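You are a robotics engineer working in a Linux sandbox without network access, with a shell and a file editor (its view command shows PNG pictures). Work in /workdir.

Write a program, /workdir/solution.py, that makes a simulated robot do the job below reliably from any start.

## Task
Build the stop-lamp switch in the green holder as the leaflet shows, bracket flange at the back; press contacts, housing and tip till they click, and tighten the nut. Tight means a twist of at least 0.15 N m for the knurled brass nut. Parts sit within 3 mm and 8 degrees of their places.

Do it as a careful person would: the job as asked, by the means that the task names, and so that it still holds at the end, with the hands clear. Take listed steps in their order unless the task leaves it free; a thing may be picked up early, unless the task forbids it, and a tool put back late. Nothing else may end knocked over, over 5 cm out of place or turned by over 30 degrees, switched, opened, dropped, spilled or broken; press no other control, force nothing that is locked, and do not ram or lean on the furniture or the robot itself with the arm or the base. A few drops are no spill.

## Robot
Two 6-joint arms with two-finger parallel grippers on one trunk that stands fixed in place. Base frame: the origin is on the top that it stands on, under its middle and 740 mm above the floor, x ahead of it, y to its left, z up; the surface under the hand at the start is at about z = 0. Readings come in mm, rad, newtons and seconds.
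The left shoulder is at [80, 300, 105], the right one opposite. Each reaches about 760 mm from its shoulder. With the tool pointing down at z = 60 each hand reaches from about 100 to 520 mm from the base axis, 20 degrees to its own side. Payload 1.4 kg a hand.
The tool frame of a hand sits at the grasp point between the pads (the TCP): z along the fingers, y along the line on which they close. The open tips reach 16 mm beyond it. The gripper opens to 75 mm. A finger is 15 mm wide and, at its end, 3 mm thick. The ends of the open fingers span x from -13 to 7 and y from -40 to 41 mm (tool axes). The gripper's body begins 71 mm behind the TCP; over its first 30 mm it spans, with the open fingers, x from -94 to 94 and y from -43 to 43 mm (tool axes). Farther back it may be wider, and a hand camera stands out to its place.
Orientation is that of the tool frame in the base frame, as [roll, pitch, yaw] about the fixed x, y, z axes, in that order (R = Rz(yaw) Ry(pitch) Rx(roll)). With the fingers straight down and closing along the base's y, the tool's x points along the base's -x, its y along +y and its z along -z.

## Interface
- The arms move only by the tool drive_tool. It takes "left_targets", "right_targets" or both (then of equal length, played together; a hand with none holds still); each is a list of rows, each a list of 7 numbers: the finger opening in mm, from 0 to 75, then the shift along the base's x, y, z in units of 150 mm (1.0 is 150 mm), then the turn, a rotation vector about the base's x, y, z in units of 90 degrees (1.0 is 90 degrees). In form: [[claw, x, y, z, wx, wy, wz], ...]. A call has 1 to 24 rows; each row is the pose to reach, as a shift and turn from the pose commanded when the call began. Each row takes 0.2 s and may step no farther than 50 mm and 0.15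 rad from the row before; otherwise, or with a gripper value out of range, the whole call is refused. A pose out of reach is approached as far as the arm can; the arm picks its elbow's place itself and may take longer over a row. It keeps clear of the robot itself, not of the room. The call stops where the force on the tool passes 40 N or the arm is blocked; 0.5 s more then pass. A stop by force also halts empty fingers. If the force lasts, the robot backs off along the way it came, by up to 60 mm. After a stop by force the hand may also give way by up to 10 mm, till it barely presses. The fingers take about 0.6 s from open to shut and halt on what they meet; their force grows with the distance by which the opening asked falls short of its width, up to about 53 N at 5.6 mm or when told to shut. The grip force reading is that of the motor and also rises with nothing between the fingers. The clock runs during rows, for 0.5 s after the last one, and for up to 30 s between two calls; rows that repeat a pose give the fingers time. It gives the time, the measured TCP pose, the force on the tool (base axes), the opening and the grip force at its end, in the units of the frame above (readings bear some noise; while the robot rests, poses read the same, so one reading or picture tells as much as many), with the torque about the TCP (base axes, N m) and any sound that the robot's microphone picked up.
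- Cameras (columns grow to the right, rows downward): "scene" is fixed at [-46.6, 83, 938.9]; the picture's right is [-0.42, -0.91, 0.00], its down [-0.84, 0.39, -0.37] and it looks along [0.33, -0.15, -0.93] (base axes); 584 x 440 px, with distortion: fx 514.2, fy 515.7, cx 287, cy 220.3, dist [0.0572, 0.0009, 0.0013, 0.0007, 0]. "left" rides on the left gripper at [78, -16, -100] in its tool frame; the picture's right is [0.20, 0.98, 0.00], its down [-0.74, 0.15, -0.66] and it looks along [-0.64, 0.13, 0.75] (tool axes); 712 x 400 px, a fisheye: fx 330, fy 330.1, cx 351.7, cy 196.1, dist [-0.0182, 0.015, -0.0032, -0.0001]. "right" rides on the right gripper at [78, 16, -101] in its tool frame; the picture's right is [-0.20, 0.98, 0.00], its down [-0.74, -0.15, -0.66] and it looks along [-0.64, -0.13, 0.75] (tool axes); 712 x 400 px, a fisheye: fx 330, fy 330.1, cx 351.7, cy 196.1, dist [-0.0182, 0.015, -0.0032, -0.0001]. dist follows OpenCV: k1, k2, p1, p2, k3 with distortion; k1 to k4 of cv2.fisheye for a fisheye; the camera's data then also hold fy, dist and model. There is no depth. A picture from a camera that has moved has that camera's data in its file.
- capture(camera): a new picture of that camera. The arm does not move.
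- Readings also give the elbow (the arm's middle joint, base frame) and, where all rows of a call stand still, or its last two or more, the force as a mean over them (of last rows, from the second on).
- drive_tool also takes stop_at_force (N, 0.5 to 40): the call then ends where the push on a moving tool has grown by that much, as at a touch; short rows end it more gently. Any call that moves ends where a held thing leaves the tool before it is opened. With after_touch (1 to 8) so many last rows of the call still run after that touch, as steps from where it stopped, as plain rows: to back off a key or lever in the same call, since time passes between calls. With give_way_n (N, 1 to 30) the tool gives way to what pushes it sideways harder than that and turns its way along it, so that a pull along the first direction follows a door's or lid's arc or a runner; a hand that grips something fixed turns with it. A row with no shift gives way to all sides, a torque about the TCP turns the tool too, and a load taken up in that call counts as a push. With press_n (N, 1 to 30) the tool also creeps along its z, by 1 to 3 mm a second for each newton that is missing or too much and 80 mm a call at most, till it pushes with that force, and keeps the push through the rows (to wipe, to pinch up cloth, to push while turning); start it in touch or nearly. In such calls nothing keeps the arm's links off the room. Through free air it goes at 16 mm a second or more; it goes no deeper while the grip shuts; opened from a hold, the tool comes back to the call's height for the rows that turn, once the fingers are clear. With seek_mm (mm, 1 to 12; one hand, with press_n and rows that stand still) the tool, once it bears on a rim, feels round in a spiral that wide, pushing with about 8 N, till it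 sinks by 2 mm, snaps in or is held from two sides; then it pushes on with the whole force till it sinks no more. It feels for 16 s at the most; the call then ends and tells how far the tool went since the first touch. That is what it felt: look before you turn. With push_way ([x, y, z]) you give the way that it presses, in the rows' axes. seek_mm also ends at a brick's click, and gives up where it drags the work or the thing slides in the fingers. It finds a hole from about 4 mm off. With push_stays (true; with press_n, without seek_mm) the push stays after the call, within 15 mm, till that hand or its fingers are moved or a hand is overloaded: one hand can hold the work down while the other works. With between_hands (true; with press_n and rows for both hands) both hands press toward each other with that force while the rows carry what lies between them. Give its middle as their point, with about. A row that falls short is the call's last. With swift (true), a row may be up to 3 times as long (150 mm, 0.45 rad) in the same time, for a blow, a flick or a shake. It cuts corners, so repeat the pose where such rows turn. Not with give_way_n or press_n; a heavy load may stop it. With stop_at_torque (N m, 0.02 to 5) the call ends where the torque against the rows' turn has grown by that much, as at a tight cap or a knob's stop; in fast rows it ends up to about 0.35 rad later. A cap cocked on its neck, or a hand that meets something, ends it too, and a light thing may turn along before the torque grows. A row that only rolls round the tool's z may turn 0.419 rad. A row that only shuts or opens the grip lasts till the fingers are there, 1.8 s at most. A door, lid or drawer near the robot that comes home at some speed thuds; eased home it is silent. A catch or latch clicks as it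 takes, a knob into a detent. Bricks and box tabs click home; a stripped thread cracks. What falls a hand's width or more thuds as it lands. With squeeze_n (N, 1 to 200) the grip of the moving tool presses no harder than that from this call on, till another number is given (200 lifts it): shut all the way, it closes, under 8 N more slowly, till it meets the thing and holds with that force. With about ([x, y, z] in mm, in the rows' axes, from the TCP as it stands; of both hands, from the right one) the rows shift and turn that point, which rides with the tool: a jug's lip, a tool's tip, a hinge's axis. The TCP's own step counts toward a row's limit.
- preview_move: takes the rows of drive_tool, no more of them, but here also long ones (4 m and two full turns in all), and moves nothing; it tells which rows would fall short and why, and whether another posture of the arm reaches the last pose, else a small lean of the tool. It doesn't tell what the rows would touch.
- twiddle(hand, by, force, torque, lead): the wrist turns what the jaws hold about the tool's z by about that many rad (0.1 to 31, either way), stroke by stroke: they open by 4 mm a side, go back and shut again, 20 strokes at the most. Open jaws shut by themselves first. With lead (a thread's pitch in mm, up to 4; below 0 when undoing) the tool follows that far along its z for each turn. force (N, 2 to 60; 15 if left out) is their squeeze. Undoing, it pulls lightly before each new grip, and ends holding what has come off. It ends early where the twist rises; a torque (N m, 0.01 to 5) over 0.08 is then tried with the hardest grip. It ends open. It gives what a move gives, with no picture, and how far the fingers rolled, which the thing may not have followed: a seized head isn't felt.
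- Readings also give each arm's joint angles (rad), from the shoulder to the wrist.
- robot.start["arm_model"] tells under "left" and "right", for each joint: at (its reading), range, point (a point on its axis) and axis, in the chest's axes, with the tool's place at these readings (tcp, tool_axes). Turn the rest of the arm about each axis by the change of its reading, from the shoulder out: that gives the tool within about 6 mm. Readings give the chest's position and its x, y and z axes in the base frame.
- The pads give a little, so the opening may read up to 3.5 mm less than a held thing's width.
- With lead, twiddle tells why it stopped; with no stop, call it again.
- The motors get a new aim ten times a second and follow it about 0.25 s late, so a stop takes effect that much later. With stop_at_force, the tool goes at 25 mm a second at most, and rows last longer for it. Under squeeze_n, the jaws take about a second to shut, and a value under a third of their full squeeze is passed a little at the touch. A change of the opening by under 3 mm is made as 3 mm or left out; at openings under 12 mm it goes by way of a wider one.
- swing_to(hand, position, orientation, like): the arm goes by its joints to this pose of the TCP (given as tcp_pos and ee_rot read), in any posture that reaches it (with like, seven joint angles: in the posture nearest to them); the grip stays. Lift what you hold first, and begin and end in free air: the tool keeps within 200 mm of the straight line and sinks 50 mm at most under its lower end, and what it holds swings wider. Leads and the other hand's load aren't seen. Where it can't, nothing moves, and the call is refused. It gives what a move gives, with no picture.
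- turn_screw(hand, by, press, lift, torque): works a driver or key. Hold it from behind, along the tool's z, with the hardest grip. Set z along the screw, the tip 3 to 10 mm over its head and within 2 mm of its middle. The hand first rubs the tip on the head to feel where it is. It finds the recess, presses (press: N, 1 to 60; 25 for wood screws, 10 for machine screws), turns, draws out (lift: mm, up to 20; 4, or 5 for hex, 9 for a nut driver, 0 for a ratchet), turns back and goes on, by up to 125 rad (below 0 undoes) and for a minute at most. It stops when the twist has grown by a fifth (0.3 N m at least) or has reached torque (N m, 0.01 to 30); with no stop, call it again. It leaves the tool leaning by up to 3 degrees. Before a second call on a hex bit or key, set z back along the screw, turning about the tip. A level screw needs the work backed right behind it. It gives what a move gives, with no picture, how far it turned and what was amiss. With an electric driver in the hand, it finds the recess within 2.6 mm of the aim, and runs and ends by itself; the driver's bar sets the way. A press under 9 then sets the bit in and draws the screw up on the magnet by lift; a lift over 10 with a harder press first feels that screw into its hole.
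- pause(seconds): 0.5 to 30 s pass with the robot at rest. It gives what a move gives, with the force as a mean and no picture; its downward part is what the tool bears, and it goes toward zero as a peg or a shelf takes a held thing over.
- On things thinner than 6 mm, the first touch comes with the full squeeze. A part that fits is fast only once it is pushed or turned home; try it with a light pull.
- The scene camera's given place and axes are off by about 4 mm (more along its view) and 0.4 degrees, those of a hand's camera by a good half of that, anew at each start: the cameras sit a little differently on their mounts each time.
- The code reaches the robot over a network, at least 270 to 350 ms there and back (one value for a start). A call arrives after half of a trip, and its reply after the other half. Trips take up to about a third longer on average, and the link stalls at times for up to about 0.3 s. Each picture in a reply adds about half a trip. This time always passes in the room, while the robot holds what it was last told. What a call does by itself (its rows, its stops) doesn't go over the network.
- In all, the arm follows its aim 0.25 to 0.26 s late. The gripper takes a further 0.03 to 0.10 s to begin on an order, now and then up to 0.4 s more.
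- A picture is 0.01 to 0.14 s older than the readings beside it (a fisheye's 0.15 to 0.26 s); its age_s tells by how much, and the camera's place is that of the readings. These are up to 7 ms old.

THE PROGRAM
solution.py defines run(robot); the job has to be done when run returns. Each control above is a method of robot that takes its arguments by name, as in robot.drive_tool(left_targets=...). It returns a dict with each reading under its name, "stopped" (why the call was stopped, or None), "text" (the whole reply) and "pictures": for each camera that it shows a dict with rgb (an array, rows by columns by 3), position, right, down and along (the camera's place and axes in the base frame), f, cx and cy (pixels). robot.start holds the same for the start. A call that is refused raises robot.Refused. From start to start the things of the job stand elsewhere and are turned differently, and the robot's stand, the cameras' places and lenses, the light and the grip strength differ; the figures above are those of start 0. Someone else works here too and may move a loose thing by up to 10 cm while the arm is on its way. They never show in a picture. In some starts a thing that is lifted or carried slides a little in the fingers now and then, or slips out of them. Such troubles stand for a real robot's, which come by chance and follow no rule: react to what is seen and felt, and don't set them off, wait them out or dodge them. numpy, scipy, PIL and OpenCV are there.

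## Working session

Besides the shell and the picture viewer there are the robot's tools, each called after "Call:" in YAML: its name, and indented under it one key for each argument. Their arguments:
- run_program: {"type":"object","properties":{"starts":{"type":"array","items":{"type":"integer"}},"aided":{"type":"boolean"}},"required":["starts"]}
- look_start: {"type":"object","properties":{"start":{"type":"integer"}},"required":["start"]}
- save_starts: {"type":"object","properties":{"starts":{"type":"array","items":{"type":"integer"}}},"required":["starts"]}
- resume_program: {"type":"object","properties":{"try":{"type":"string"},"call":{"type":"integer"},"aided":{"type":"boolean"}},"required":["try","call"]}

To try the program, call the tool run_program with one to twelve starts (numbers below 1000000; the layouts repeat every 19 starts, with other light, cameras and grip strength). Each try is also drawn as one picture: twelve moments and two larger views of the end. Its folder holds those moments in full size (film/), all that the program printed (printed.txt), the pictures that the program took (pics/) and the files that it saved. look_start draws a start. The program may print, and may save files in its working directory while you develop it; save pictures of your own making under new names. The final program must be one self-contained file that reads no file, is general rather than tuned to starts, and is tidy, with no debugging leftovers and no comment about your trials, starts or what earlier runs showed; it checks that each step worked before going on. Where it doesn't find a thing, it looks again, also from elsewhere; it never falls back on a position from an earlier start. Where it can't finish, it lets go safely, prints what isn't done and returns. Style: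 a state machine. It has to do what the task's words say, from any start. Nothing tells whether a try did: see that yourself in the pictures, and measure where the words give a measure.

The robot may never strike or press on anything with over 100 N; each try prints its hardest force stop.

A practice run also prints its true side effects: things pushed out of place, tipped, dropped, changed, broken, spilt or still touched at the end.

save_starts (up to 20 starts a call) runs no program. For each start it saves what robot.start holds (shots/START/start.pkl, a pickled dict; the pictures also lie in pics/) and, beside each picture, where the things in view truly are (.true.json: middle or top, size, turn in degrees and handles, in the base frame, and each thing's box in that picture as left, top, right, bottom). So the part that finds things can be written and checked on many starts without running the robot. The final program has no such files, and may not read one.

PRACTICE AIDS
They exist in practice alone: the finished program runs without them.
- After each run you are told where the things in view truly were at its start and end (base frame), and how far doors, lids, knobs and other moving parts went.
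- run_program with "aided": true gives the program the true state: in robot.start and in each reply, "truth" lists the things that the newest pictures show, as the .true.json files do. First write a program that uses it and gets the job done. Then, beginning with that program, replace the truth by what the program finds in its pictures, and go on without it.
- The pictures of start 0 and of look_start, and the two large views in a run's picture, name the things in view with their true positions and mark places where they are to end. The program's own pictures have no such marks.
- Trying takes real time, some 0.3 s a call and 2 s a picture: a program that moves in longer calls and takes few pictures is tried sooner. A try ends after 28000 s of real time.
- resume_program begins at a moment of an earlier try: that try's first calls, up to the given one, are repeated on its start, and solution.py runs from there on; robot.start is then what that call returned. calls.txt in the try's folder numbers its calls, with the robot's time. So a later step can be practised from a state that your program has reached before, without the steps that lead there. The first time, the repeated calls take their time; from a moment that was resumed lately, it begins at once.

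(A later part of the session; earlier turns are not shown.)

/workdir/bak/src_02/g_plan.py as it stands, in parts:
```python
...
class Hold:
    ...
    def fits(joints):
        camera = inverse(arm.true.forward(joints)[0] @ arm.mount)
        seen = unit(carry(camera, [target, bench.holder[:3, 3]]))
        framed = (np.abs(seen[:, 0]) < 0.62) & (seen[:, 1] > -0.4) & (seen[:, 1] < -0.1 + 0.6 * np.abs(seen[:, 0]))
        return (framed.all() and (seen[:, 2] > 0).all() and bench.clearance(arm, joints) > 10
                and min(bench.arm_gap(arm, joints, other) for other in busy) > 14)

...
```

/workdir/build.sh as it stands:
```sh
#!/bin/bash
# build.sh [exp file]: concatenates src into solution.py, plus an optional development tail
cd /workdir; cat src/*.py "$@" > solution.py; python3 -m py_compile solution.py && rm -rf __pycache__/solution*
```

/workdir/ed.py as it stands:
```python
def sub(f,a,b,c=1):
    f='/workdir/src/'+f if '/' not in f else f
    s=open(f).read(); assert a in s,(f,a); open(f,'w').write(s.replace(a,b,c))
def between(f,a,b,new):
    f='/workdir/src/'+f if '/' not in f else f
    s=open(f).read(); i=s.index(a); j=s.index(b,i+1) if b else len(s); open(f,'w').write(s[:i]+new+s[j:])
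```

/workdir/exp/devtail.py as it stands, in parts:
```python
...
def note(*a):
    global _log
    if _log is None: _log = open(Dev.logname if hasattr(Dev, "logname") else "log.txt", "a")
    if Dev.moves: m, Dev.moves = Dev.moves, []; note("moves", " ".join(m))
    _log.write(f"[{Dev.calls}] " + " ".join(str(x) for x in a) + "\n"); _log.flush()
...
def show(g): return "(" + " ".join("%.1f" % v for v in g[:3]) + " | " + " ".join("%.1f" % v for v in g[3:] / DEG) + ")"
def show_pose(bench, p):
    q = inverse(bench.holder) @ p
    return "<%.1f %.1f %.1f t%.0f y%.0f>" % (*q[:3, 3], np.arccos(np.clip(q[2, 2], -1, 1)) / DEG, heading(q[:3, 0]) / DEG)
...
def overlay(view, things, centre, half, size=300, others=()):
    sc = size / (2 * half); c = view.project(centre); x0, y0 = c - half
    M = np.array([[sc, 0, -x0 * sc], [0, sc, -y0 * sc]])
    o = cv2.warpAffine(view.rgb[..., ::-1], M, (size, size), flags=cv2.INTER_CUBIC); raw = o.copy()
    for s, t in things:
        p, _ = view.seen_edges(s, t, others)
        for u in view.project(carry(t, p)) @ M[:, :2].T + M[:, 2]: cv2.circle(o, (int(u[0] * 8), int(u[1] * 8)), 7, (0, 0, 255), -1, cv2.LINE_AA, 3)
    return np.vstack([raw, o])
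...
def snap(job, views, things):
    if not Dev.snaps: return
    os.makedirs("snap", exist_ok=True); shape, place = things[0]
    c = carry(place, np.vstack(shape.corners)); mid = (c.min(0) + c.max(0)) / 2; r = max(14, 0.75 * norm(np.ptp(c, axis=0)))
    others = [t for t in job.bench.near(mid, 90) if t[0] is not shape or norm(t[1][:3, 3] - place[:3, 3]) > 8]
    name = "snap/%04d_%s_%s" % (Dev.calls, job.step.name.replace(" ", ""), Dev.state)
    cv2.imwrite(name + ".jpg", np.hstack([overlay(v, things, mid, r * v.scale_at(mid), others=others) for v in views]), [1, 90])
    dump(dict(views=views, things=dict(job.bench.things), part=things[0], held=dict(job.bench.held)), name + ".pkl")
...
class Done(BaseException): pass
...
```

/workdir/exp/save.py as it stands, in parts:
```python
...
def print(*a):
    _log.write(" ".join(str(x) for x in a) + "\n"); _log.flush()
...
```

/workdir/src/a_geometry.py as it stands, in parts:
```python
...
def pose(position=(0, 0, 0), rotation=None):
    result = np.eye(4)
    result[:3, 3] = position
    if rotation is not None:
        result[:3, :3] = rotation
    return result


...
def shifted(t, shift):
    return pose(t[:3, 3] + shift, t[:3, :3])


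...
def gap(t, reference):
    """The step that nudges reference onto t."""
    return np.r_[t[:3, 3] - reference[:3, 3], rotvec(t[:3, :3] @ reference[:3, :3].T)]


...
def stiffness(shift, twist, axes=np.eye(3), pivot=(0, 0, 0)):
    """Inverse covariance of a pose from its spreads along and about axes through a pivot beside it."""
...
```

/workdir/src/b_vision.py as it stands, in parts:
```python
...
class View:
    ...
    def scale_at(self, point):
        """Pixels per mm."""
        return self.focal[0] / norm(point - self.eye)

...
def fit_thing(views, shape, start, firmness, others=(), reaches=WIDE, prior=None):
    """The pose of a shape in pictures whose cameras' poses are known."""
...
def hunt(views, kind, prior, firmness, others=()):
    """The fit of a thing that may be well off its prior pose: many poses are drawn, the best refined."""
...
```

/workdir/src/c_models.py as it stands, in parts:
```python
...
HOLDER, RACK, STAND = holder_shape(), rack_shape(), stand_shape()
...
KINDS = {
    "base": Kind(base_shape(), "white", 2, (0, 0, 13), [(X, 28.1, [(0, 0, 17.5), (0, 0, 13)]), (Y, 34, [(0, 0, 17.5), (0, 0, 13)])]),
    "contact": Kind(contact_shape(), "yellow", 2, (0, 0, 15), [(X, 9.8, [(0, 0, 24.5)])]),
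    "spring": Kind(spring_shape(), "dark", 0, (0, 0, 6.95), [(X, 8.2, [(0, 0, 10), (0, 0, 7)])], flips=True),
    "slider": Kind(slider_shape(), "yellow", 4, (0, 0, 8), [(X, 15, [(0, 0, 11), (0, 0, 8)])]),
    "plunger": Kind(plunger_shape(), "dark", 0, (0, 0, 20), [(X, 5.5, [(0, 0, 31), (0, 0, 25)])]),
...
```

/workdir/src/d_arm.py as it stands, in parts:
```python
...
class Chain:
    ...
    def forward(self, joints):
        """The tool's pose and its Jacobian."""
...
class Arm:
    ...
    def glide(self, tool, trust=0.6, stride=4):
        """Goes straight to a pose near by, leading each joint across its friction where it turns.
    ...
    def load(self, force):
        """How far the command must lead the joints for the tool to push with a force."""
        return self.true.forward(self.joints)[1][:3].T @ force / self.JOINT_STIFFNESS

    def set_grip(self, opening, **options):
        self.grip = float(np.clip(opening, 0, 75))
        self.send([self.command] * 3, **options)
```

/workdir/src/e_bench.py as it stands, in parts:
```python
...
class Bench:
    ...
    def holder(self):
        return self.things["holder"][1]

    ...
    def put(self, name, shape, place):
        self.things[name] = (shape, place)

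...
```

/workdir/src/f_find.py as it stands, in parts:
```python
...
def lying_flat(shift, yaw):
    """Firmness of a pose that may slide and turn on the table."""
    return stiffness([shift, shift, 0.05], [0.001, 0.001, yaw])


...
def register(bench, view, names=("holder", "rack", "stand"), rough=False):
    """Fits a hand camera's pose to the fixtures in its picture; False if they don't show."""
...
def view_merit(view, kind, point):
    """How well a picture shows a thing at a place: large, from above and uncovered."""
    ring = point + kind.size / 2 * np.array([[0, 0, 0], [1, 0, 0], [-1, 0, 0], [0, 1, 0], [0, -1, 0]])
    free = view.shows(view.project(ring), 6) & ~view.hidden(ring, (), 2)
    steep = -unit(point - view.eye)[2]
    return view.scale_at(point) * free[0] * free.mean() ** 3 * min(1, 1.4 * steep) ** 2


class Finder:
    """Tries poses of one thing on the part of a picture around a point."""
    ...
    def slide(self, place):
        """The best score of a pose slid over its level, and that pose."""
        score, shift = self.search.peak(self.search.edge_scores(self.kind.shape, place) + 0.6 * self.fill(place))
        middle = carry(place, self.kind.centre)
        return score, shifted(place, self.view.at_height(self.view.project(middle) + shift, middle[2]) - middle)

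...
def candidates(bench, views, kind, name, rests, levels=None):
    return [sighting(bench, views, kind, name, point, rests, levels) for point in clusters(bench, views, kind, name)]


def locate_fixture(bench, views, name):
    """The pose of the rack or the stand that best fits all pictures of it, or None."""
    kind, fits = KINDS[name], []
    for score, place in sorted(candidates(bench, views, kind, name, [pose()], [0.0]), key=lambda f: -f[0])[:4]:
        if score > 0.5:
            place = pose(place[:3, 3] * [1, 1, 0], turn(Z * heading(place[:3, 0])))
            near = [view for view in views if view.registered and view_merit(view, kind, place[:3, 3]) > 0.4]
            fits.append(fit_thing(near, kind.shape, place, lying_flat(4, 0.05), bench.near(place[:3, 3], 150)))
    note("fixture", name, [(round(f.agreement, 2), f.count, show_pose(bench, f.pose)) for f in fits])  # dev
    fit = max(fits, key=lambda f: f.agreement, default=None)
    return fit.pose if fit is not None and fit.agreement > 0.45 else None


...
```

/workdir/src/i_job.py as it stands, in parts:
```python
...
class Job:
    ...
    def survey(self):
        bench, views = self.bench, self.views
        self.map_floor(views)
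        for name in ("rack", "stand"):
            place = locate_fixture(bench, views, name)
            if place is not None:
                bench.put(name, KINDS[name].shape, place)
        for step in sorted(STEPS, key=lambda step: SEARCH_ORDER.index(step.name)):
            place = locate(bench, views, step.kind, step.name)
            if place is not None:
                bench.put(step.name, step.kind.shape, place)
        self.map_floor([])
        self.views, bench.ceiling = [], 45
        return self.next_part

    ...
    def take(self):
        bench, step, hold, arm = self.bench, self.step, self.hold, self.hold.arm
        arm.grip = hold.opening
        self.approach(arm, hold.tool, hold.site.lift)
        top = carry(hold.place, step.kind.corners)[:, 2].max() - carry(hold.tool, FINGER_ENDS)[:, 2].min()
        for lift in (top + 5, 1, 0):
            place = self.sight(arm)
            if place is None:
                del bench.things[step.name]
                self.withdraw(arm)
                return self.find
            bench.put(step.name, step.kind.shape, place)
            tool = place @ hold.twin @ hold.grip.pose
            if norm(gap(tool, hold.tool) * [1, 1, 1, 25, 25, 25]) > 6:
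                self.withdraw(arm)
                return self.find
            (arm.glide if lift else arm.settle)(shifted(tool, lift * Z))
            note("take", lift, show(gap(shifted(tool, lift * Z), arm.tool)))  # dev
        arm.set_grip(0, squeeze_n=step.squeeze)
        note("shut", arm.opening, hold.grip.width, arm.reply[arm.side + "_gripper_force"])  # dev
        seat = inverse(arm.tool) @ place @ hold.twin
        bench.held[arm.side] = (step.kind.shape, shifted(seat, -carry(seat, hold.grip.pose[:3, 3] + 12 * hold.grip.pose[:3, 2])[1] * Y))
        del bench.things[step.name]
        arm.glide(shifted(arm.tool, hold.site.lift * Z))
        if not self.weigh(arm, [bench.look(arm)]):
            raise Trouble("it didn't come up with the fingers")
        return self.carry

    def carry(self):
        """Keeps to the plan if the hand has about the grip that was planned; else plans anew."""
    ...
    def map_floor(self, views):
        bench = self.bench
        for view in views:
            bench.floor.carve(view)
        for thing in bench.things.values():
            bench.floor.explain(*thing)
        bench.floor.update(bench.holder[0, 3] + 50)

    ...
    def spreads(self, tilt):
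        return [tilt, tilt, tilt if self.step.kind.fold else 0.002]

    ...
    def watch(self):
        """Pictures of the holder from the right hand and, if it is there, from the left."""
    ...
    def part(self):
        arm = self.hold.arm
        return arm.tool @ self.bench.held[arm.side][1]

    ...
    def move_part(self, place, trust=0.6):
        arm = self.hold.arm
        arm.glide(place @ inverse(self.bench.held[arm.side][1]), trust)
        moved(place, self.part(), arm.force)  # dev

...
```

```bash
cd /workdir && grep -E "locate|fixture" runs/007_start0/log.txt | cut -c1-260; python3 sheet.py a 3 0.75 - runs/014_start0/snap/0423_bracket_take.jpg runs/014_start0/snap/0445_bracket_insert.jpg runs/014_start0/snap/0462_bracket_check.jpg; cat sheet.py; cat t.py; ls runs/014_start0/pics | tail -30
```

```text
[68] fixture rack [(0.64, 3530, '<-55.0 135.7 -0.1 t0 y0>'), (0.42, 3321, '<-54.7 -129.9 -0.0 t0 y0>')]
[68] fixture stand [(0.34, 3514, '<-58.9 -134.9 -0.0 t0 y-0>'), (0.44, 3946, '<-54.6 -121.0 -0.0 t0 y-0>')]
[68] locate housing 1 [(0.83, '<-18.2 -240.4 0.3 t0 y89>')]
[68] locate tip 3 [(0.84, '<106.5 -194.7 -0.1 t1 y-0>'), (0.84, '<106.6 -194.7 -0.1 t1 y-0>'), (0.11, '<194.2 -138.0 -0.0 t0 y-0>')]
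[68] locate base 17 [(0.85, '<7.4 122.0 -0.1 t0 y42>'), (0.44, '<19.8 8.4 -0.0 t1 y0>'), (0.43, '<79.3 300.9 0.0 t1 y109>')]
[68] locate right contact 4 [(0.76, '<-55.0 138.7 5.9 t0 y-0>'), (0.73, '<-54.8 138.4 5.9 t0 y-1>'), (0.7, '<-53.5 176.8 5.9 t0 y-1>')]
[68] locate left contact 3 [(0.7, '<-53.5 176.8 5.9 t0 y-1>'), (0.31, '<-43.8 83.4 5.9 t0 y90>'), (0.21, '<-47.5 133.0 5.9 t0 y79>')]
[68] locate slider 10 [(0.85, '<31.2 -62.1 0.2 t1 y49>'), (0.4, '<-101.6 -40.6 0.0 t1 y18>'), (0.39, '<-163.2 -224.9 0.0 t0 y21>')]
[68] locate bracket 5 [(0.8, '<-99.5 -34.2 8.0 t34 y109>'), (0.32, '<-162.4 -230.0 7.8 t34 y-171>'), (0.23, '<216.9 -176.4 7.8 t34 y-7>')]
[68] locate nut 10 [(0.75, '<-163.7 -229.3 -0.1 t0 y-0>'), (0.7, '<-163.7 -229.3 -0.1 t0 y-0>'), (0.3, '<-101.0 -36.1 0.0 t0 y-0>')]
[68] locate plunger 43 [(0.78, '<-21.6 66.2 0.1 t0 y-0>'), (0.76, '<-21.7 66.2 0.1 t0 y-0>'), (0.65, '<-21.3 65.8 0.1 t1 y-0>')]
[68] locate spring 105 [(0.72, '<-5.7 56.0 -0.2 t0 y-0>'), (0.71, '<-5.7 56.0 -0.2 t0 y-0>'), (0.68, '<-5.8 55.9 -0.2 t0 y-0>')]
[68] locate washer 38 [(0.54, '<-161.8 -229.3 -0.0 t0 y-0>'), (0.46, '<-7.3 307.2 0.0 t0 y-0>'), (0.44, '<-86.0 301.0 0.0 t0 y-0>')]
import sys,cv2,numpy as np,glob,os
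# sheet.py out cols scale x0,y0,x1,y1 files...
out,cols,sc,box=sys.argv[1],int(sys.argv[2]),float(sys.argv[3]),sys.argv[4]
ims=[]
for f in sys.argv[5:]:
    im=cv2.imread(f)
    if box!='-':
        x0,y0,x1,y1=map(int,box.split(','));im=im[y0:y1,x0:x1]
    im=cv2.resize(im,None,fx=sc,fy=sc,interpolation=cv2.INTER_CUBIC)
    cv2.putText(im,os.path.basename(f)[:-4],(3,16),0,0.55,(0,0,255),2);ims.append(im)
h=max(i.shape[0] for i in ims);w=max(i.shape[1] for i in ims)
ims=[cv2.copyMakeBorder(i,0,h-i.shape[0],0,w-i.shape[1],0) for i in ims]
while len(ims)%cols: ims.append(ims[0]*0)
cv2.imwrite('v/'+out+'.png',np.vstack([np.hstack(ims[k:k+cols]) for k in range(0,len(ims),cols)]))
from dev import *
class Stub:
    def __init__(s,start): s.start=start
def make_view(d,b):
    v=View(d);v.pose=d['pose'];v.joints=d['joints'];v.registered=d['registered']
    if d['side']: v.arm=getattr(b,d['side']);v.hand=list(zip([FINGER,FINGER,CARRIAGE],d['hand']))
    return v
for n in map(int,sys.argv[1:]):
    st=pickle.load(open(f'runs/005_start{n}/state.pkl','rb'));j=Job(Stub(st['start']));b=j.bench;b.put('holder',HOLDER,st['holder']);b.floor.free=st['free']
    for a in(b.left,b.right):
        d=dict(st['arms'][a.side]);a.true.errors=d.pop('errors');a.__dict__.update(d)
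    j.views=[make_view(d,b) for d in st['views']][1:]
    t=time.time();j.survey();print('survey',time.time()-t)
    for s in STEPS:
        t=time.time()
        try: j.plan()
        except (Trouble,KeyError) as e: print('trouble',e)
        print('   ',s.name,'%.1f'%(time.time()-t))
        j.hold=None
        b.put(s.name,s.kind.shape,j.seat());j.done.append(j.todo.pop(0).name)
485_right.json
485_right.png
486_left.json
486_left.png
498_right.json
498_right.png
499_left.json
499_left.png
515_right.json
515_right.png
516_left.json
516_left.png
518_right.json
518_right.png
520_right.json
520_right.png
523_right.json
523_right.png
525_right.json
525_right.png
527_right.json
527_right.png
529_right.json
529_right.png
531_right.json
531_right.png
533_right.json
533_right.png
535_right.json
535_right.png
```

View /workdir/v/a.png

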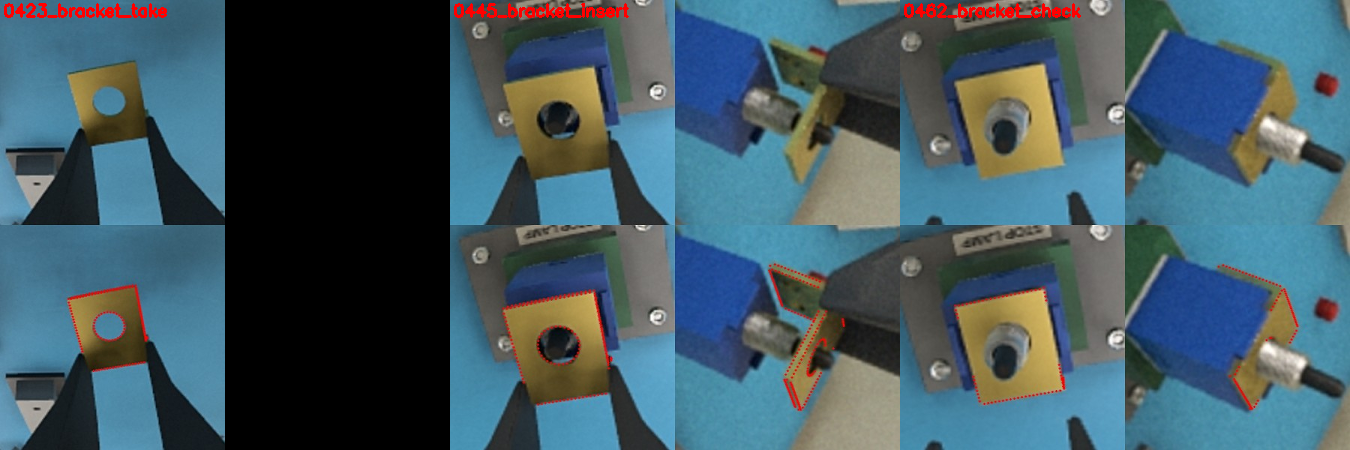

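```bash
cd /workdir; ls runs/007_start0/ck | head -5; cat > t4.py <<'E'
from dev import *
class Stub:
    start=None
d=load('runs/007_start0/ck/0068_base_survey.pkl',Stub());j=d['job'];b=j.bench
views=j.views
place=b.holder@pose((-55,-135.5,0))
near=[v for v in views if view_merit(v,KINDS['stand'],place[:3,3])>0.4]
print(len(views),len(near),[v.registered for v in near])
ims=[]
for v in near:
    f=fit_thing([v],STAND,place,lying_flat(4,0.05),b.near(place[:3,3],150))
    print(v.arm.side,v.registered,round(view_merit(v,KINDS['stand'],place[:3,3]),2),round(f.agreement,2),f.count,show_pose(b,f.pose))
    ims.append(overlay(v,[(STAND,f.pose)],place[:3,3],75*v.scale_at(place[:3,3]),260))
cv2.imwrite('v/a.png',np.hstack(ims[:6]))
for s,p in candidates(b,views,KINDS['stand'],'stand',[pose()],[0.0]):
    if p is not None: print(round(s,2),show_pose(b,p))
E
python3 t4.py
```

```text
0000_base_set_up.pkl
0068_base_find.pkl
0068_base_next_part.pkl
0068_base_plan.pkl
0068_base_survey.pkl
31 10 [True, True, True, True, True, True, True, False, False, True]
left True 0.88 0.79 468 <-54.8 -134.6 -0.0 t0 y-0>
left True 0.57 0.84 463 <-54.8 -134.6 -0.0 t0 y-0>
left True 1.25 0.85 473 <-54.9 -134.7 -0.0 t0 y-0>
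left True 0.52 0.84 442 <-55.0 -134.5 -0.0 t0 y-0>
left True 0.49 0.9 461 <-54.7 -134.7 -0.0 t0 y-0>
right True 0.97 0.92 402 <-54.6 -134.6 -0.0 t0 y0>
right True 0.47 0.91 398 <-54.7 -134.7 -0.0 t0 y0>
right False 1.28 0.37 460 <-56.2 -136.3 0.0 t0 y0>
right False 0.71 0.32 465 <-56.3 -135.8 -0.0 t0 y0>
right True 0.75 0.84 442 <-54.5 -134.7 -0.0 t0 y0>
0.31 <134.0 315.5 -0.0 t0 y-71>
0.31 <-21.1 124.2 0.0 t1 y90>
0.88 <-59.5 -137.3 -0.5 t2 y-1>
0.69 <-54.7 138.3 -0.4 t1 y-0>
0.25 <-28.0 323.9 -0.0 t0 y80>
0.25 <-70.2 335.9 0.1 t0 y171>
0.53 <-54.5 -121.0 -0.7 t1 y0>
```

View /workdir/v/a.png

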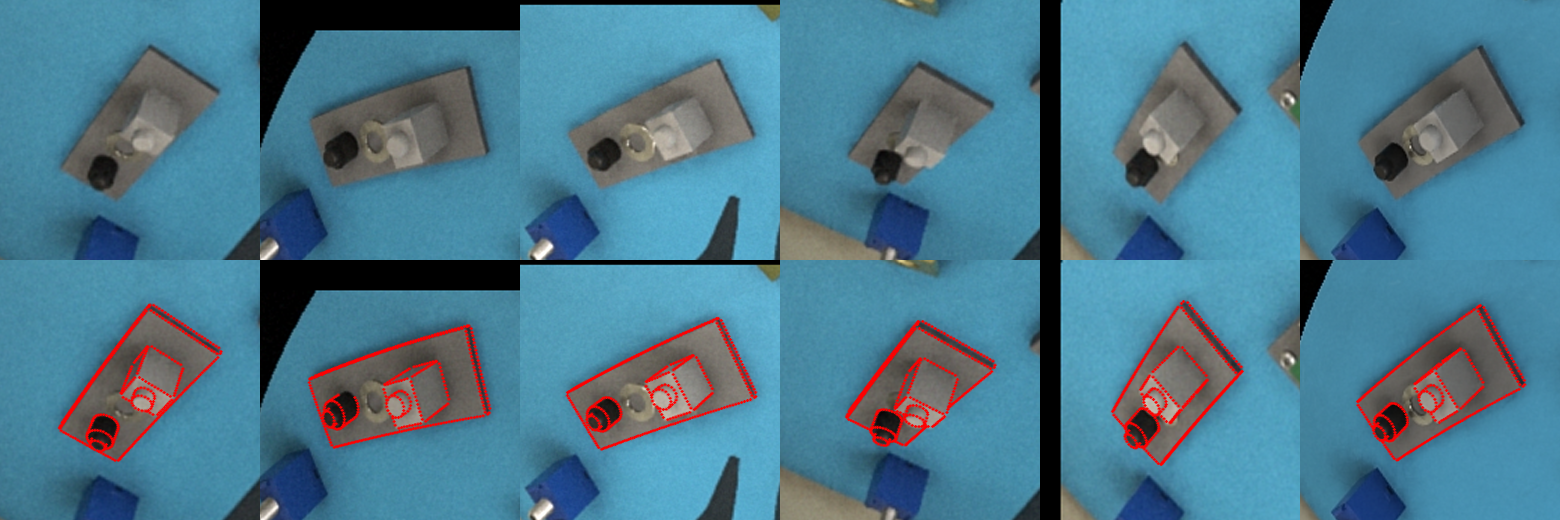

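```bash
cd /workdir && cat > p.py <<'E'
from ed import *
sub('f_find.py','''            near = [view for view in views if view.registered and view_merit(view, kind, place[:3, 3]) > 0.4]
            fits.append(fit_thing(near, kind.shape, place, lying_flat(4, 0.05), bench.near(place[:3, 3], 150)))
''','''            near = [view for view in views if view.registered and view_merit(view, kind, place[:3, 3]) > 0.4]
            if near:
                clearest = max(near, key=lambda view: view_merit(view, kind, place[:3, 3]))
                place = Finder(bench, clearest, kind, name, carry(place, kind.centre), 9).slide(place)[1]
                fits.append(fit_thing(near, kind.shape, place, lying_flat(4, 0.05), bench.near(place[:3, 3], 150)))
''')
sub('i_job.py','''                bench.put(name, KINDS[name].shape, place)
        for step in sorted''','''                bench.put(name, KINDS[name].shape, place)
        for view in views:
            if not view.registered and not register(bench, view):
                view.pose = view.arm.true.forward(view.joints)[0] @ view.arm.mount
        for step in sorted''')
sub('i_job.py','''        arm.set_grip(0, squeeze_n=step.squeeze)
''','''        if np.ptp(carry(place, step.kind.corners)[:, 2]) < 3:
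            arm.glide(shifted(tool, -1.3 * Z), 0.0)
            note("touch", show(gap(tool, arm.tool)), arm.force)  # dev
        arm.set_grip(0, squeeze_n=step.squeeze)
''')
E
python3 p.py; cat > t4.py <<'E'
from dev import *
class Stub:
    start=None
d=load('runs/007_start0/ck/0068_base_survey.pkl',Stub());j=d['job'];b=j.bench
t=time.time();j.survey();print(time.time()-t)
E
python3 t4.py | cut -c1-220
cat > exp/cfg.py <<'E'
resume = "/workdir/runs/014_start0/ck/0462_washer_next_part.pkl"
stop = lambda name, state: name == "nut" and state == "release"
def hook(job):
    b = job.bench
    b.put("stand", STAND, b.holder @ pose((-54.7, -134.7, 0)))
    b.put("washer", KINDS["washer"].shape, b.holder @ pose((-53, -143, 4.9)))
    job.map_floor([])
E
./build.sh exp/devtail.py
```

```text
fixture rack [(0.75, 3530, '<-55.0 133.7 -0.1 t0 y0>'), (0.49, 3357, '<-54.6 -134.1 -0.0 t0 y0>')]
fixture stand [(0.86, 3550, '<-54.7 -134.6 -0.0 t0 y-0>'), (0.85, 3949, '<-54.7 -134.6 -0.0 t0 y-0>')]
register left 1 0.79 391 (0.5 -2.3 2.2 | -0.2 0.2 0.3)
register left 2 0.78 398 (0.3 -2.9 1.0 | -0.2 0.1 0.2)
locate housing 1 [(0.83, '<-18.5 -239.8 0.6 t1 y89>')]
locate tip 2 [(0.85, '<108.5 -193.1 -0.1 t1 y-0>'), (0.11, '<198.1 -135.8 -0.0 t0 y-0>')]
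locate base 13 [(0.87, '<8.0 122.0 -0.0 t0 y42>'), (0.44, '<78.2 301.5 -0.1 t1 y109>'), (0.44, '<-83.0 299.2 -0.1 t0 y90>')]
locate right contact 4 [(0.78, '<-54.9 138.8 5.9 t0 y-0>'), (0.77, '<-54.8 138.3 5.9 t0 y1>'), (0.66, '<-53.5 176.6 5.9 t0 y0>')]
locate left contact 13 [(0.66, '<-53.5 176.6 5.9 t0 y0>'), (0.63, '<-50.2 175.9 0.0 t0 y0>'), (0.55, '<-49.9 175.5 0.0 t0 y9>')]
locate slider 10 [(0.85, '<31.2 -62.1 0.2 t1 y49>'), (0.4, '<-101.6 -40.6 0.0 t1 y18>'), (0.4, '<-165.7 -227.6 0.0 t0 y41>')]
locate bracket 6 [(0.8, '<-99.5 -34.2 8.0 t34 y109>'), (0.29, '<-160.0 -227.2 7.8 t34 y-152>'), (0.23, '<171.6 -158.4 7.8 t34 y7>')]
locate nut 6 [(0.75, '<-160.7 -227.8 0.1 t0 y-0>'), (0.18, '<218.7 -174.7 -0.0 t0 y-0>'), (0.13, '<27.1 -368.6 -0.0 t0 y-0>')]
locate plunger 41 [(0.78, '<-21.6 66.2 0.1 t0 y-0>'), (0.76, '<-21.7 66.2 0.1 t0 y-0>'), (0.65, '<-21.3 65.8 0.1 t1 y-0>')]
locate spring 102 [(0.72, '<-5.7 56.0 -0.2 t0 y-0>'), (0.71, '<-5.7 56.0 -0.2 t0 y-0>'), (0.68, '<-5.8 55.9 -0.2 t0 y-0>')]
locate washer 5 [(0.92, '<-52.5 -143.1 4.8 t0 y-0>'), (0.92, '<-52.4 -143.2 4.7 t0 y-0>'), (0.92, '<-52.4 -143.2 4.7 t0 y-0>')]
31.867677688598633
```

Call:
resume_program:
  try: "014_start0"
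  call: 462

```text
start 0: the program ran to its end; ended at 932 s after 113 calls; force stops 0; side effects: sl nut is still touched; picture: runs/015_start0/film.png
truly, at the start (base frame, mm): white terminal base middle [326.0, 42.0, 14.0], turned -48.0 degrees; steel spring middle [312.0, -24.0, 7.0], turned 172.0 degrees; yellow slider middle [349.0, -142.0, 8.0], turned -131.0 degrees; black plunger middle [297.0, -14.0, 20.0], turned -107.0 degrees; pedal bracket middle [216.0, -108.0, 2.0], turned 18.0 degrees; steel washer middle [265.0, -223.0, 6.0], turned -98.0 degrees; blue switch housing middle [300.0, -320.0, 26.0], turned 179.0 degrees; knurled brass nut middle [157.0, -307.0, 5.0], turned -72.0 degrees; red rubber tip middle [428.0, -273.0, 6.0], turned 157.0 degrees; fifth switch plunger middle [405.0, 286.0, 31.0], slid to 0.0 (shut 0.0, open 8.0); white door switch middle [402.0, 287.0, 8.0], turned -20.0 degrees; sixth switch plunger middle [406.0, 225.0, 31.0], slid to 0.0 (shut 0.0, open 8.0); third switch plunger middle [325.0, 286.0, 31.0], slid to 0.0 (shut 0.0, open 8.0); white door switch middle [402.0, 224.0, 8.0], turned 7.0 degrees; white door switch middle [322.0, 287.0, 8.0], turned -20.0 degrees; fourth switch plunger middle [326.0, 224.0, 31.0], slid to 0.0 (shut 0.0, open 8.0)
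truly, at the end (base frame, mm): white terminal base middle [318.0, -80.0, 25.0], turned 90.0 degrees; black plunger middle [318.0, -80.0, 69.0], turned 136.0 degrees; pedal bracket middle [319.0, -80.0, 51.0], turned -89.0 degrees; steel washer middle [318.0, -80.0, 63.0], turned 141.0 degrees; blue switch housing middle [318.0, -80.0, 50.0], turned -90.0 degrees; knurled brass nut middle [317.0, -79.0, 78.0], turned -87.0 degrees; red rubber tip middle [428.0, -273.0, 6.0], turned 157.0 degrees; leaflet middle [569.0, -57.0, 133.0], turned -91.0 degrees; fourth switch plunger middle [326.0, 224.0, 31.0], slid to 0.0 (shut 0.0, open 8.0); white door switch middle [322.0, 224.0, 8.0], turned -4.0 degrees; sixth switch plunger middle [406.0, 225.0, 31.0], slid to 0.0 (shut 0.0, open 8.0); white door switch middle [402.0, 224.0, 8.0], turned 7.0 degrees; third switch plunger middle [325.0, 286.0, 31.0], slid to 0.0 (shut 0.0, open 8.0); white door switch middle [322.0, 287.0, 8.0], turned -20.0 degrees; fifth switch plunger middle [405.0, 286.0, 31.0], slid to 0.0 (shut 0.0, open 8.0); white door switch middle [402.0, 287.0, 8.0], turned -20.0 degrees
truly, parts that move: fifth switch plunger slides from 0 (shut) to 8 (open) mm: 0 at the start, 0 to 0 on the way, 0 at the end; sixth switch plunger slides from 0 (shut) to 8 (open) mm: 0 at the start, 0 to 0 on the way, 0 at the end; third switch plunger slides from 0 (shut) to 8 (open) mm: 0 at the start, 0 to 0 on the way, 0 at the end; fourth switch plunger slides from 0 (shut) to 8 (open) mm: 0 at the start, 0 to 0 on the way, 0 at the end; second switch plunger slides from 0 (shut) to 8 (open) mm: 0 at the start, 0 to 0 on the way, 0 at the end; first switch plunger slides from 0 (shut) to 8 (open) mm: 0 at the start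, 0 to 0 on the way, 0 at the end
```

```bash
cd /workdir && ./lg 015; cd runs/015_start0/snap; ls *.jpg | tr '\n' ' '; ls ../ck | tail -4; cd /workdir;  python3 sheet.py a 3 0.75 - $(ls runs/015_start0/snap/*washer_{insert,check}.jpg | tail -2) $(ls runs/015_start0/snap/*nut_insert.jpg | tail -1)
```

```text
[462] == find washer t=744 cpu=1
[462] plan 3.57 {right <-53.0 -143.0 4.9 t0 y15> c1.7 lean0 cl15 w24 o33 d0.0 tip[ 0.  -0.8  0.1]} {right <-0.6 0.4 62.2 t0 y30> c0.4 lean0 cl30 w24 o29 d2.0 tip[ 0.  -0.8  0.1]}
[464] sight 0.6 (0.7 -0.3 0.0 | -0.5 0.1 0.0)
[465] take 6.900364791204349 (0.4 -0.9 0.7 | -0.0 -0.2 -0.1)
[466] sight 0.37 (-0.5 -0.7 0.0 | 0.1 1.0 -0.0)
[467] == find washer t=763 cpu=8
[485] locate washer 5 [(0.9, '<-52.5 -143.5 4.9 t1 y-0>'), (0.9, '<-52.5 -143.5 4.9 t1 y-0>'), (0.9, '<-52.5 -143.5 4.9 t1 y-0>')]
[485] plan 5.19 {right <-52.5 -143.5 4.9 t1 y165> c3.3 lean1 cl165 w24 o28 d0.0 tip[ 0.  -0.8  0.1]} {right <-0.6 0.4 62.2 t0 y30> c0.4 lean0 cl30 w24 o29 d2.0 tip[ 0.  -0.8  0.1]}
[487] sight 0.92 (-0.1 -0.1 -0.0 | -0.6 0.5 -0.0)
[488] take 7.099112901873566 (-1.6 2.8 1.0 | 0.3 0.5 -0.1)
[489] register right 4 0.71 354 (0.3 0.7 -0.7 | -0.1 -0.2 -0.4)
[489] sight 0.9 (0.1 -0.1 0.0 | -0.3 -0.3 0.0)
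[490] take 1 (-0.1 1.1 0.5 | 0.5 0.1 -0.2)
[491] register right 4 0.68 340 (-0.2 -0.4 0.0 | -0.2 -0.1 -0.3)
[491] sight 0.92 (0.0 0.1 -0.0 | 0.1 -0.0 0.0)
[497] take 0 (-0.4 1.3 -0.2 | 0.3 -0.1 0.0)
[498] touch (-0.0 0.9 -0.1 | 0.2 -0.0 -0.1) [ 2.   0.3 11.8]
[499] shut 21.8 23.8 36.9
[501] weigh 1 0.82 1.0 89 (-1.6 0.4 -1.0 | -0.5 0.7 -0.0) 21.8
[501] carry {right <-0.6 0.4 62.2 t0 y30> c0.4 lean0 cl30 w24 o29 d2.0 tip[ 0.  -0.8  0.1]}
[505] host plunger 0.8 60 (0.2 0.1 0.0 | -0.1 0.3 -0.0)
[505] host housing 0.71 327 (-0.1 -0.0 -0.0 | -0.2 0.2 0.2)
[505] weigh 2 0.64 0.77 174 (-0.8 -0.2 0.8 | -0.6 2.3 0.1) 21.8
[506] moves 97:-1.3,-1.2,-1.2
[506] == insert washer t=836 cpu=20
[509] moves 92:0.7,0.9,0.6
[509] host plunger 0.81 26 (0.0 0.0 0.0 | 0.0 -0.0 0.0)
[509] host housing 0.72 303 (-0.0 -0.0 -0.0 | 0.0 0.1 0.2)
[509] weigh 2 0.83 0.76 173 (-0.2 -0.1 0.5 | -0.7 -1.0 0.1) 21.8
[522] moves 91:-0.3,-0.2,0.5 90:0.3,1.1,-0.7 89:0.2,0.4,1.1 88:-0.1,-0.4,-0.5 87:0.4,-0.5,-0.3 86:0.4,-0.5,0.7 85:-0.3,-0.5,-0.9 84:-0.3,0.1,0.0 81:-0.6,-0.5,-1.5 80:-0.2,-0.3,-0.5 80:-0.2,-0.3,-0.5
[522] host plunger 0.82 40 (0.1 -0.0 0.0 | 0.0 0.1 -0.0)
[522] host housing 0.68 249 (0.0 -0.0 -0.0 | -0.1 -0.1 0.0)
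[522] weigh 2 0.77 0.82 152 (-0.1 0.0 0.1 | 0.1 0.0 -0.0) 21.8
[534] moves 79:-0.7,-0.2,-0.6 78:-0.2,-0.4,0.1 77:-0.4,0.2,-1.0 76:-0.3,0.2,-0.6 75:-0.8,1.1,0.1 74:-0.9,1.1,-0.6 73:-0.3,0.3,-0.7 72:-0.4,0.6,-1.1 69:-0.3,0.9,-0.1 67:-0.7,0.6,0.1 66:-0.3,0.7,-0.1 64:-0.6,0.6,-0.4
[534] sunk to (-0.6 0.6 1.6 | 0.1 0.1 -0.2)
[538] check 0.88 0.96 105 (-0.2 0.0 0.9 | -1.7 -2.8 -0.0) <-0.7 0.4 63.0 t3 y0>
[538] == find nut t=875 cpu=21
[538] plan 0.76 {right <-163.7 -229.3 -0.1 t0 y45> c0.8 lean0 cl45 w24 o33 d0.0 tip[ 0.  -0.8  1.5]} {right <-0.5 0.4 74.7 t0 y30> c0.0 lean0 cl30 w24 o29 d0.0 tip[ 0.  -0.8  1.5]}
[540] sight 0.78 (3.1 1.6 0.0 | -1.6 -1.4 0.0)
[541] take 12.408261453776966 (1.0 -0.7 0.5 | -0.3 -0.1 -0.1)
[542] sight 0.7 (0.0 0.2 -0.0 | 0.7 0.2 0.0)
[543] take 1 (0.1 -0.5 0.1 | 0.3 0.4 -0.1)
[544] sight 0.62 (0.3 1.1 -0.0 | 0.9 0.4 0.0)
[545] take 0 (-0.3 0.1 0.6 | 0.2 -0.1 0.2)
[546] shut 22.6 23.9 37.0
[548] weigh 1 0.69 0.66 94 (-0.2 0.3 0.4 | 0.6 0.8 0.1) 22.6
[548] carry {right <-0.5 0.4 74.7 t0 y30> c0.0 lean0 cl30 w24 o29 d0.0 tip[ 0.  -0.8  1.5]}
[551] host plunger 0.73 60 (-0.0 -0.3 0.0 | 0.4 -0.0 -0.0)
[551] host housing 0.69 371 (-0.0 -0.1 0.1 | 0.1 0.1 -0.1)
[551] weigh 2 0.72 0.8 129 (-0.1 0.0 0.2 | -0.0 0.1 0.0) 22.6
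[552] moves 97:1.8,-1.2,-1.5
[552] == insert nut t=904 cpu=24
[555] moves 92:0.1,-0.3,0.3
[555] host plunger 0.82 22 (-0.0 -0.0 0.0 | 0.0 -0.0 -0.0)
[555] host housing 0.71 337 (0.1 -0.1 0.0 | -0.0 -0.1 0.0)
[555] weigh 2 0.73 0.86 189 (-0.2 -0.1 0.2 | 0.4 -0.2 -0.0) 22.6
[568] moves 91:0.3,0.4,-0.1 90:-0.1,-0.6,-1.6 89:-0.1,0.7,-0.6 88:-0.0,0.7,-0.1 87:-0.2,-0.2,-0.8 86:-0.2,-0.2,0.2 85:-0.3,0.3,0.2 84:-0.3,0.3,-0.4 81:0.4,0.5,0.7 80:-0.2,0.8,0.5 80:-0.2,0.9,0.4
[568] host plunger 0.0 0 (0.0 0.0 0.0 | 0.0 0.0 0.0)
[568] host housing 0.77 332 (-0.1 -0.0 0.1 | -0.2 -0.1 -0.2)
[568] weigh 2 0.73 0.88 189 (-0.1 -0.1 0.1 | 0.3 -0.1 -0.0) 22.6
[575] moves 79:-0.0,-0.9,-0.1 79:0.1,0.6,-0.7 78:1.0,-0.3,-0.1 77:-1.3,-0.8,-0.1 76:-1.0,-0.4,0.4 75:-1.4,0.0,-0.7 72:-0.7,0.5,1.2
[575] sunk to (-0.7 0.5 -1.3 | 0.0 0.2 -0.1)
0464_washer_take.jpg 0466_washer_take.jpg 0487_washer_take.jpg 0489_washer_take.jpg 0491_washer_take.jpg 0501_washer_take.jpg 0505_washer_align.jpg 0509_washer_insert.jpg 0522_washer_insert.jpg 0538_washer_check.jpg 0540_nut_take.jpg 0542_nut_take.jpg 0544_nut_take.jpg 0548_nut_take.jpg 0551_nut_align.jpg 0555_nut_insert.jpg 0568_nut_insert.jpg 0548_nut_align.pkl
0548_nut_carry.pkl
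0552_nut_insert.pkl
0575_nut_release.pkl
```

View /workdir/v/a.png

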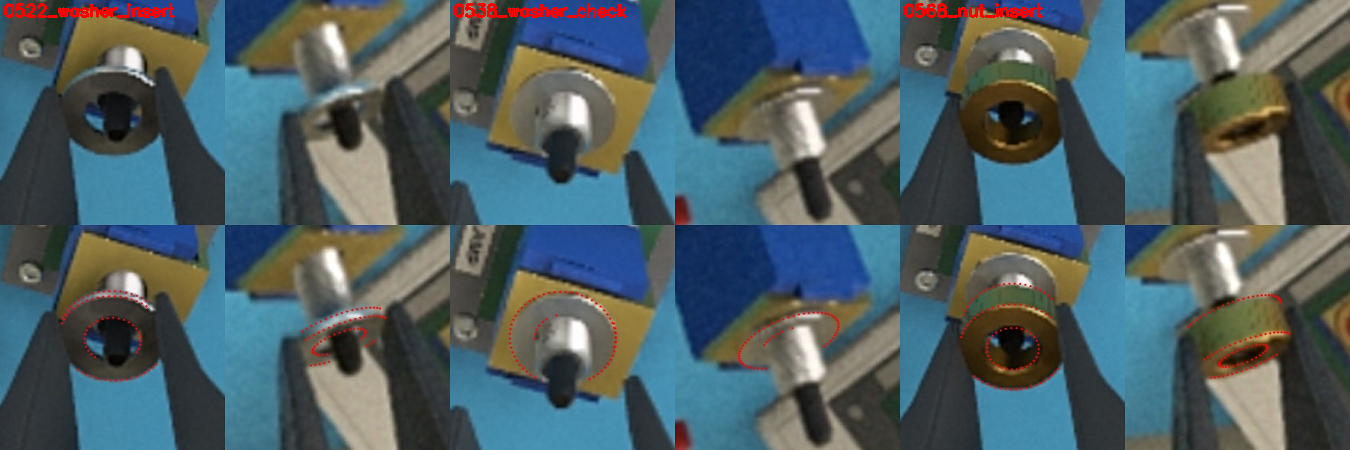

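```bash
cd /workdir; cat > exp/cfg.py <<'E'
resume = "/workdir/runs/015_start0/ck/0575_nut_release.pkl"
def hook(job):
    b = job.bench; arm = b.right
    seat = job.seat() @ job.hold.twin
    for h in (-3, -4, -5, -6):
        job.move_part(shifted(seat, h * Z), 0.0)
        note(h, arm.force, show(gap(job.part(), seat)))
        if job.part()[2, 3] - seat[2, 3] - h > 2: break
    def measure():
        views = job.watch()
        p = job.part()
        fit = hunt(views, job.step.kind, p, stiffness([1, 1, 2.5], job.spreads(0.05)), b.near(p[:3, 3], 60, ("nut",)))
        note("nut", round(fit.agreement, 2), fit.count, show(gap(fit.pose, job.seat())), "tool", show_pose(b, arm.tool), arm.opening)
        snap(job, views, [(job.step.kind.shape, fit.pose)])
    measure()
    for by, lead in ((3.14, 1.0), (6.28, 1.0), (6.28, 1.0)):
        r = arm.take(b.robot.twiddle(hand="right", by=by, lead=lead, force=20, torque=0.2))
        note(r["text"])
        measure()
    raise Done()
E
./build.sh exp/devtail.py;  python3 sheet.py a 4 0.75 - runs/015_start0/snap/046[46]_washer_take.jpg runs/015_start0/snap/0489*.jpg runs/015_start0/snap/0501*.jpg
```

```text
(no output)
```

Call:
resume_program:
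  try: "015_start0"
  call: 575

```text
start 0: the program ran to its end; ended at 1031 s after 15 calls; force stops 0; side effects: none; picture: runs/016_start0/film.png
truly, at the start (base frame, mm): white terminal base middle [326.0, 42.0, 14.0], turned -48.0 degrees; steel spring middle [312.0, -24.0, 7.0], turned 172.0 degrees; yellow slider middle [349.0, -142.0, 8.0], turned -131.0 degrees; black plunger middle [297.0, -14.0, 20.0], turned -107.0 degrees; pedal bracket middle [216.0, -108.0, 2.0], turned 18.0 degrees; steel washer middle [265.0, -223.0, 6.0], turned -98.0 degrees; blue switch housing middle [300.0, -320.0, 26.0], turned 179.0 degrees; knurled brass nut middle [157.0, -307.0, 5.0], turned -72.0 degrees; red rubber tip middle [428.0, -273.0, 6.0], turned 157.0 degrees; fifth switch plunger middle [405.0, 286.0, 31.0], slid to 0.0 (shut 0.0, open 8.0); white door switch middle [402.0, 287.0, 8.0], turned -20.0 degrees; sixth switch plunger middle [406.0, 225.0, 31.0], slid to 0.0 (shut 0.0, open 8.0); third switch plunger middle [325.0, 286.0, 31.0], slid to 0.0 (shut 0.0, open 8.0); white door switch middle [402.0, 224.0, 8.0], turned 7.0 degrees; white door switch middle [322.0, 287.0, 8.0], turned -20.0 degrees; fourth switch plunger middle [326.0, 224.0, 31.0], slid to 0.0 (shut 0.0, open 8.0)
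truly, at the end (base frame, mm): white terminal base middle [318.0, -80.0, 25.0], turned 90.0 degrees; black plunger middle [319.0, -80.0, 69.0], turned 130.0 degrees; pedal bracket middle [321.0, -80.0, 51.0], turned -91.0 degrees; steel washer middle [319.0, -80.0, 63.0], turned 143.0 degrees; blue switch housing middle [318.0, -80.0, 50.0], turned -90.0 degrees; knurled brass nut middle [318.0, -80.0, 71.0], turned 108.0 degrees; red rubber tip middle [428.0, -273.0, 6.0], turned 157.0 degrees; leaflet middle [569.0, -57.0, 133.0], turned -91.0 degrees; fourth switch plunger middle [326.0, 224.0, 31.0], slid to 0.0 (shut 0.0, open 8.0); white door switch middle [322.0, 224.0, 8.0], turned -4.0 degrees; sixth switch plunger middle [406.0, 225.0, 31.0], slid to 0.0 (shut 0.0, open 8.0); white door switch middle [402.0, 224.0, 8.0], turned 7.0 degrees; third switch plunger middle [325.0, 286.0, 31.0], slid to 0.0 (shut 0.0, open 8.0); white door switch middle [322.0, 287.0, 8.0], turned -20.0 degrees; fifth switch plunger middle [405.0, 286.0, 31.0], slid to 0.0 (shut 0.0, open 8.0); white door switch middle [402.0, 287.0, 8.0], turned -20.0 degrees
truly, parts that move: fifth switch plunger slides from 0 (shut) to 8 (open) mm: 0 at the start, 0 to 0 on the way, 0 at the end; sixth switch plunger slides from 0 (shut) to 8 (open) mm: 0 at the start, 0 to 0 on the way, 0 at the end; third switch plunger slides from 0 (shut) to 8 (open) mm: 0 at the start, 0 to 0 on the way, 0 at the end; fourth switch plunger slides from 0 (shut) to 8 (open) mm: 0 at the start, 0 to 0 on the way, 0 at the end; second switch plunger slides from 0 (shut) to 8 (open) mm: 0 at the start, 0 to 0 on the way, 0 at the end; first switch plunger slides from 0 (shut) to 8 (open) mm: 0 at the start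, 0 to 0 on the way, 0 at the end
```

View /workdir/v/a.png

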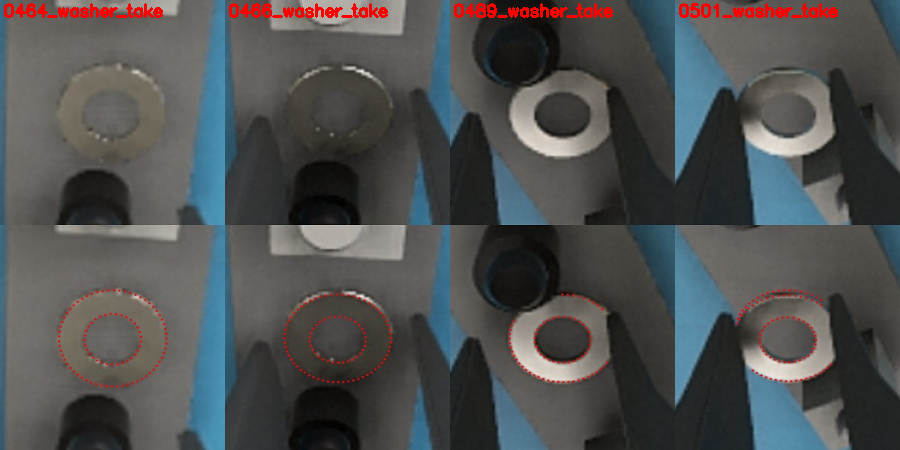

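```bash
cd /workdir && W=1200 ./lg 016 | cut -c1-900; python3 sheet.py a 4 0.62 - runs/016_start0/snap/*.jpg
```

```text
[576] moves 72:-0.0,0.5,1.0
[576] -3 [-0.3 -1.6  2.1] (-0.0 0.5 -2.0 | 0.1 0.2 -0.2)
[577] moves 71:-0.3,0.2,-0.1
[577] -4 [1.2 0.7 1.2] (-0.3 0.2 -4.1 | 0.0 0.2 -0.2)
[578] moves 70:-0.6,0.7,0.8
[578] -5 [0.6 0.7 1. ] (-0.6 0.7 -4.2 | 0.0 0.2 -0.1)
[579] moves 69:-0.2,0.7,0.9
[579] -6 [ 0.2 -0.9  1.2] (-0.2 0.7 -5.1 | 0.0 0.2 -0.1)
[581] nut 0.61 164 (-0.2 0.7 -4.8 | 0.1 0.4 30.0) tool <-1.0 0.7 88.4 t179 y120> 22.6
[582] EXTRA twiddle {'fingers rolled': 3.142, 'strokes': 2}
[582] t: 954.9
left_tcp_pos: [184.5, -24.2, 77.5]
left_ee_rot: [3.034, 0.302, 1.512]
left_contact_force: [0.7, 0.5, 0.2]
left_mean force: [-0.02, 0.0, 0.26]
left_wrist_torque: [0.03, -0.02, -0.02]
left_opening: 14.2
left_gripper_force: 0.1
left_joint angles: [1.244, 0.162, 0.0, 1.836, 0.824, 1.56, -0.368]
left_elbow: [80.0, 241.1, 365.9]
right_tcp_pos: [314.9, -76.3, 90.2]
right_ee_rot: [3.094, -0.008, 2.066]
right_contact_force: [0.8, -0.2, 0.0]
right_mean force: [1.02, 0.35, 1.13]
right_wrist_torque: [-0.03, -0.04, 0.01]
right_opening: 36.2
right_gripper_force: 0.0
right_joint angles: [0.588, 0.194, 0.0, 1.754, 1.147, 1.566, 1.663]
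right_elbow: [118.9, -261.0, 364.0]
chest position: [-0.1, -0.1, 104.9]
chest axes: [[1.0, 0.0, 0.0], [0.0, 1.0, 0.0], [0.0, 0.0, 1.0]]
fingers rolled: 3.142
strokes: 2
[584] nut 0.74 250 (0.5 0.4 -5.7 | 2.2 -0.7 30.5) tool <-3.0 -0.6 88.0 t178 y121> 36.2
[585] EXTRA twiddle {'fingers rolled': 6.283, 'strokes': 3}
[585] t: 986.1
left_tcp_pos: [184.4, -24.4, 77.5]
left_ee_rot: [3.034, 0.302, 1.512]
left_contact_force: [0.1, 0.6, 0.2]
left_mean force: [-0.08, 0.08, -0.07]
left_wrist_torque: [0.02, -0.02, -0.02]
left_opening: 14.2
left_gripper_force: 0.0
left_joint angles: [1.244, 0.162, 0.0, 1.836, 0.824, 1.559, -0.367]
left_elbow: [80.0, 241.1, 365.9]
right_tcp_pos: [312.2, -79.8, 93.6]
right_ee_rot: [3.096, -0.012, 2.124]
right_contact_force: [2.7, 2.4, 0.5]
right_mean force: [3.02, 2.06, 0.59]
right_wrist_torque: [0.0, -0.02, 0.01]
right_opening: 35.1
right_gripper_force: 0.3
right_joint angles: [0.581, 0.188, 0.0, 1.747, 1.161, 1.56, 1.599]
right_elbow: [118.0, -261.8, 363.9]
chest position: [-0.1, -0.1, 104.9]
chest axes: [[1.0, 0.0, 0.0], [0.0, 1.0, 0.0], [0.0, 0.0, 1.0]]
fingers rolled: 6.283
strokes: 3
[587] nut 0.47 205 (-1.6 -1.2 -6.9 | 0.6 3.6 34.1) tool <-6.8 -2.6 91.0 t179 y124> 35.1
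[588] EXTRA twiddle {'fingers rolled': 6.283, 'strokes': 3}
[588] t: 1029.9
left_tcp_pos: [184.4, -24.4, 77.5]
left_ee_rot: [3.034, 0.302, 1.512]
left_contact_force: [0.0, 0.3, -1.0]
left_mean force: [-0.02, -0.16, 0.02]
left_wrist_torque: [-0.02, 0.01, -0.01]
left_opening: 14.2
left_gripper_force: 0.2
left_joint angles: [1.244, 0.162, 0.0, 1.836, 0.824, 1.559, -0.367]
left_elbow: [80.0, 241.1, 365.9]
right_tcp_pos: [306.9, -79.1, 93.6]
right_ee_rot: [3.089, -0.019, 2.124]
right_contact_force: [-3.0, -2.1, -0.9]
right_mean force: [-1.34, -0.76, -0.91]
right_wrist_torque: [0.06, 0.01, 0.04]
right_opening: 35.4
right_gripper_force: 0.1
right_joint angles: [0.588, 0.168, 0.0, 1.773, 1.148, 1.553, 1.606]
right_elbow: [112.8, -265.1, 365.2]
chest position: [-0.1, -0.1, 104.9]
chest axes: [[1.0, 0.0, 0.0], [0.0, 1.0, 0.0], [0.0, 0.0, 1.0]]
fingers rolled: 6.283
strokes: 3
[590] nut 0.34 218 (-7.2 0.0 -7.1 | -1.5 3.7 33.9) tool <-11.9 -2.2 91.4 t178 y124> 35.4
```

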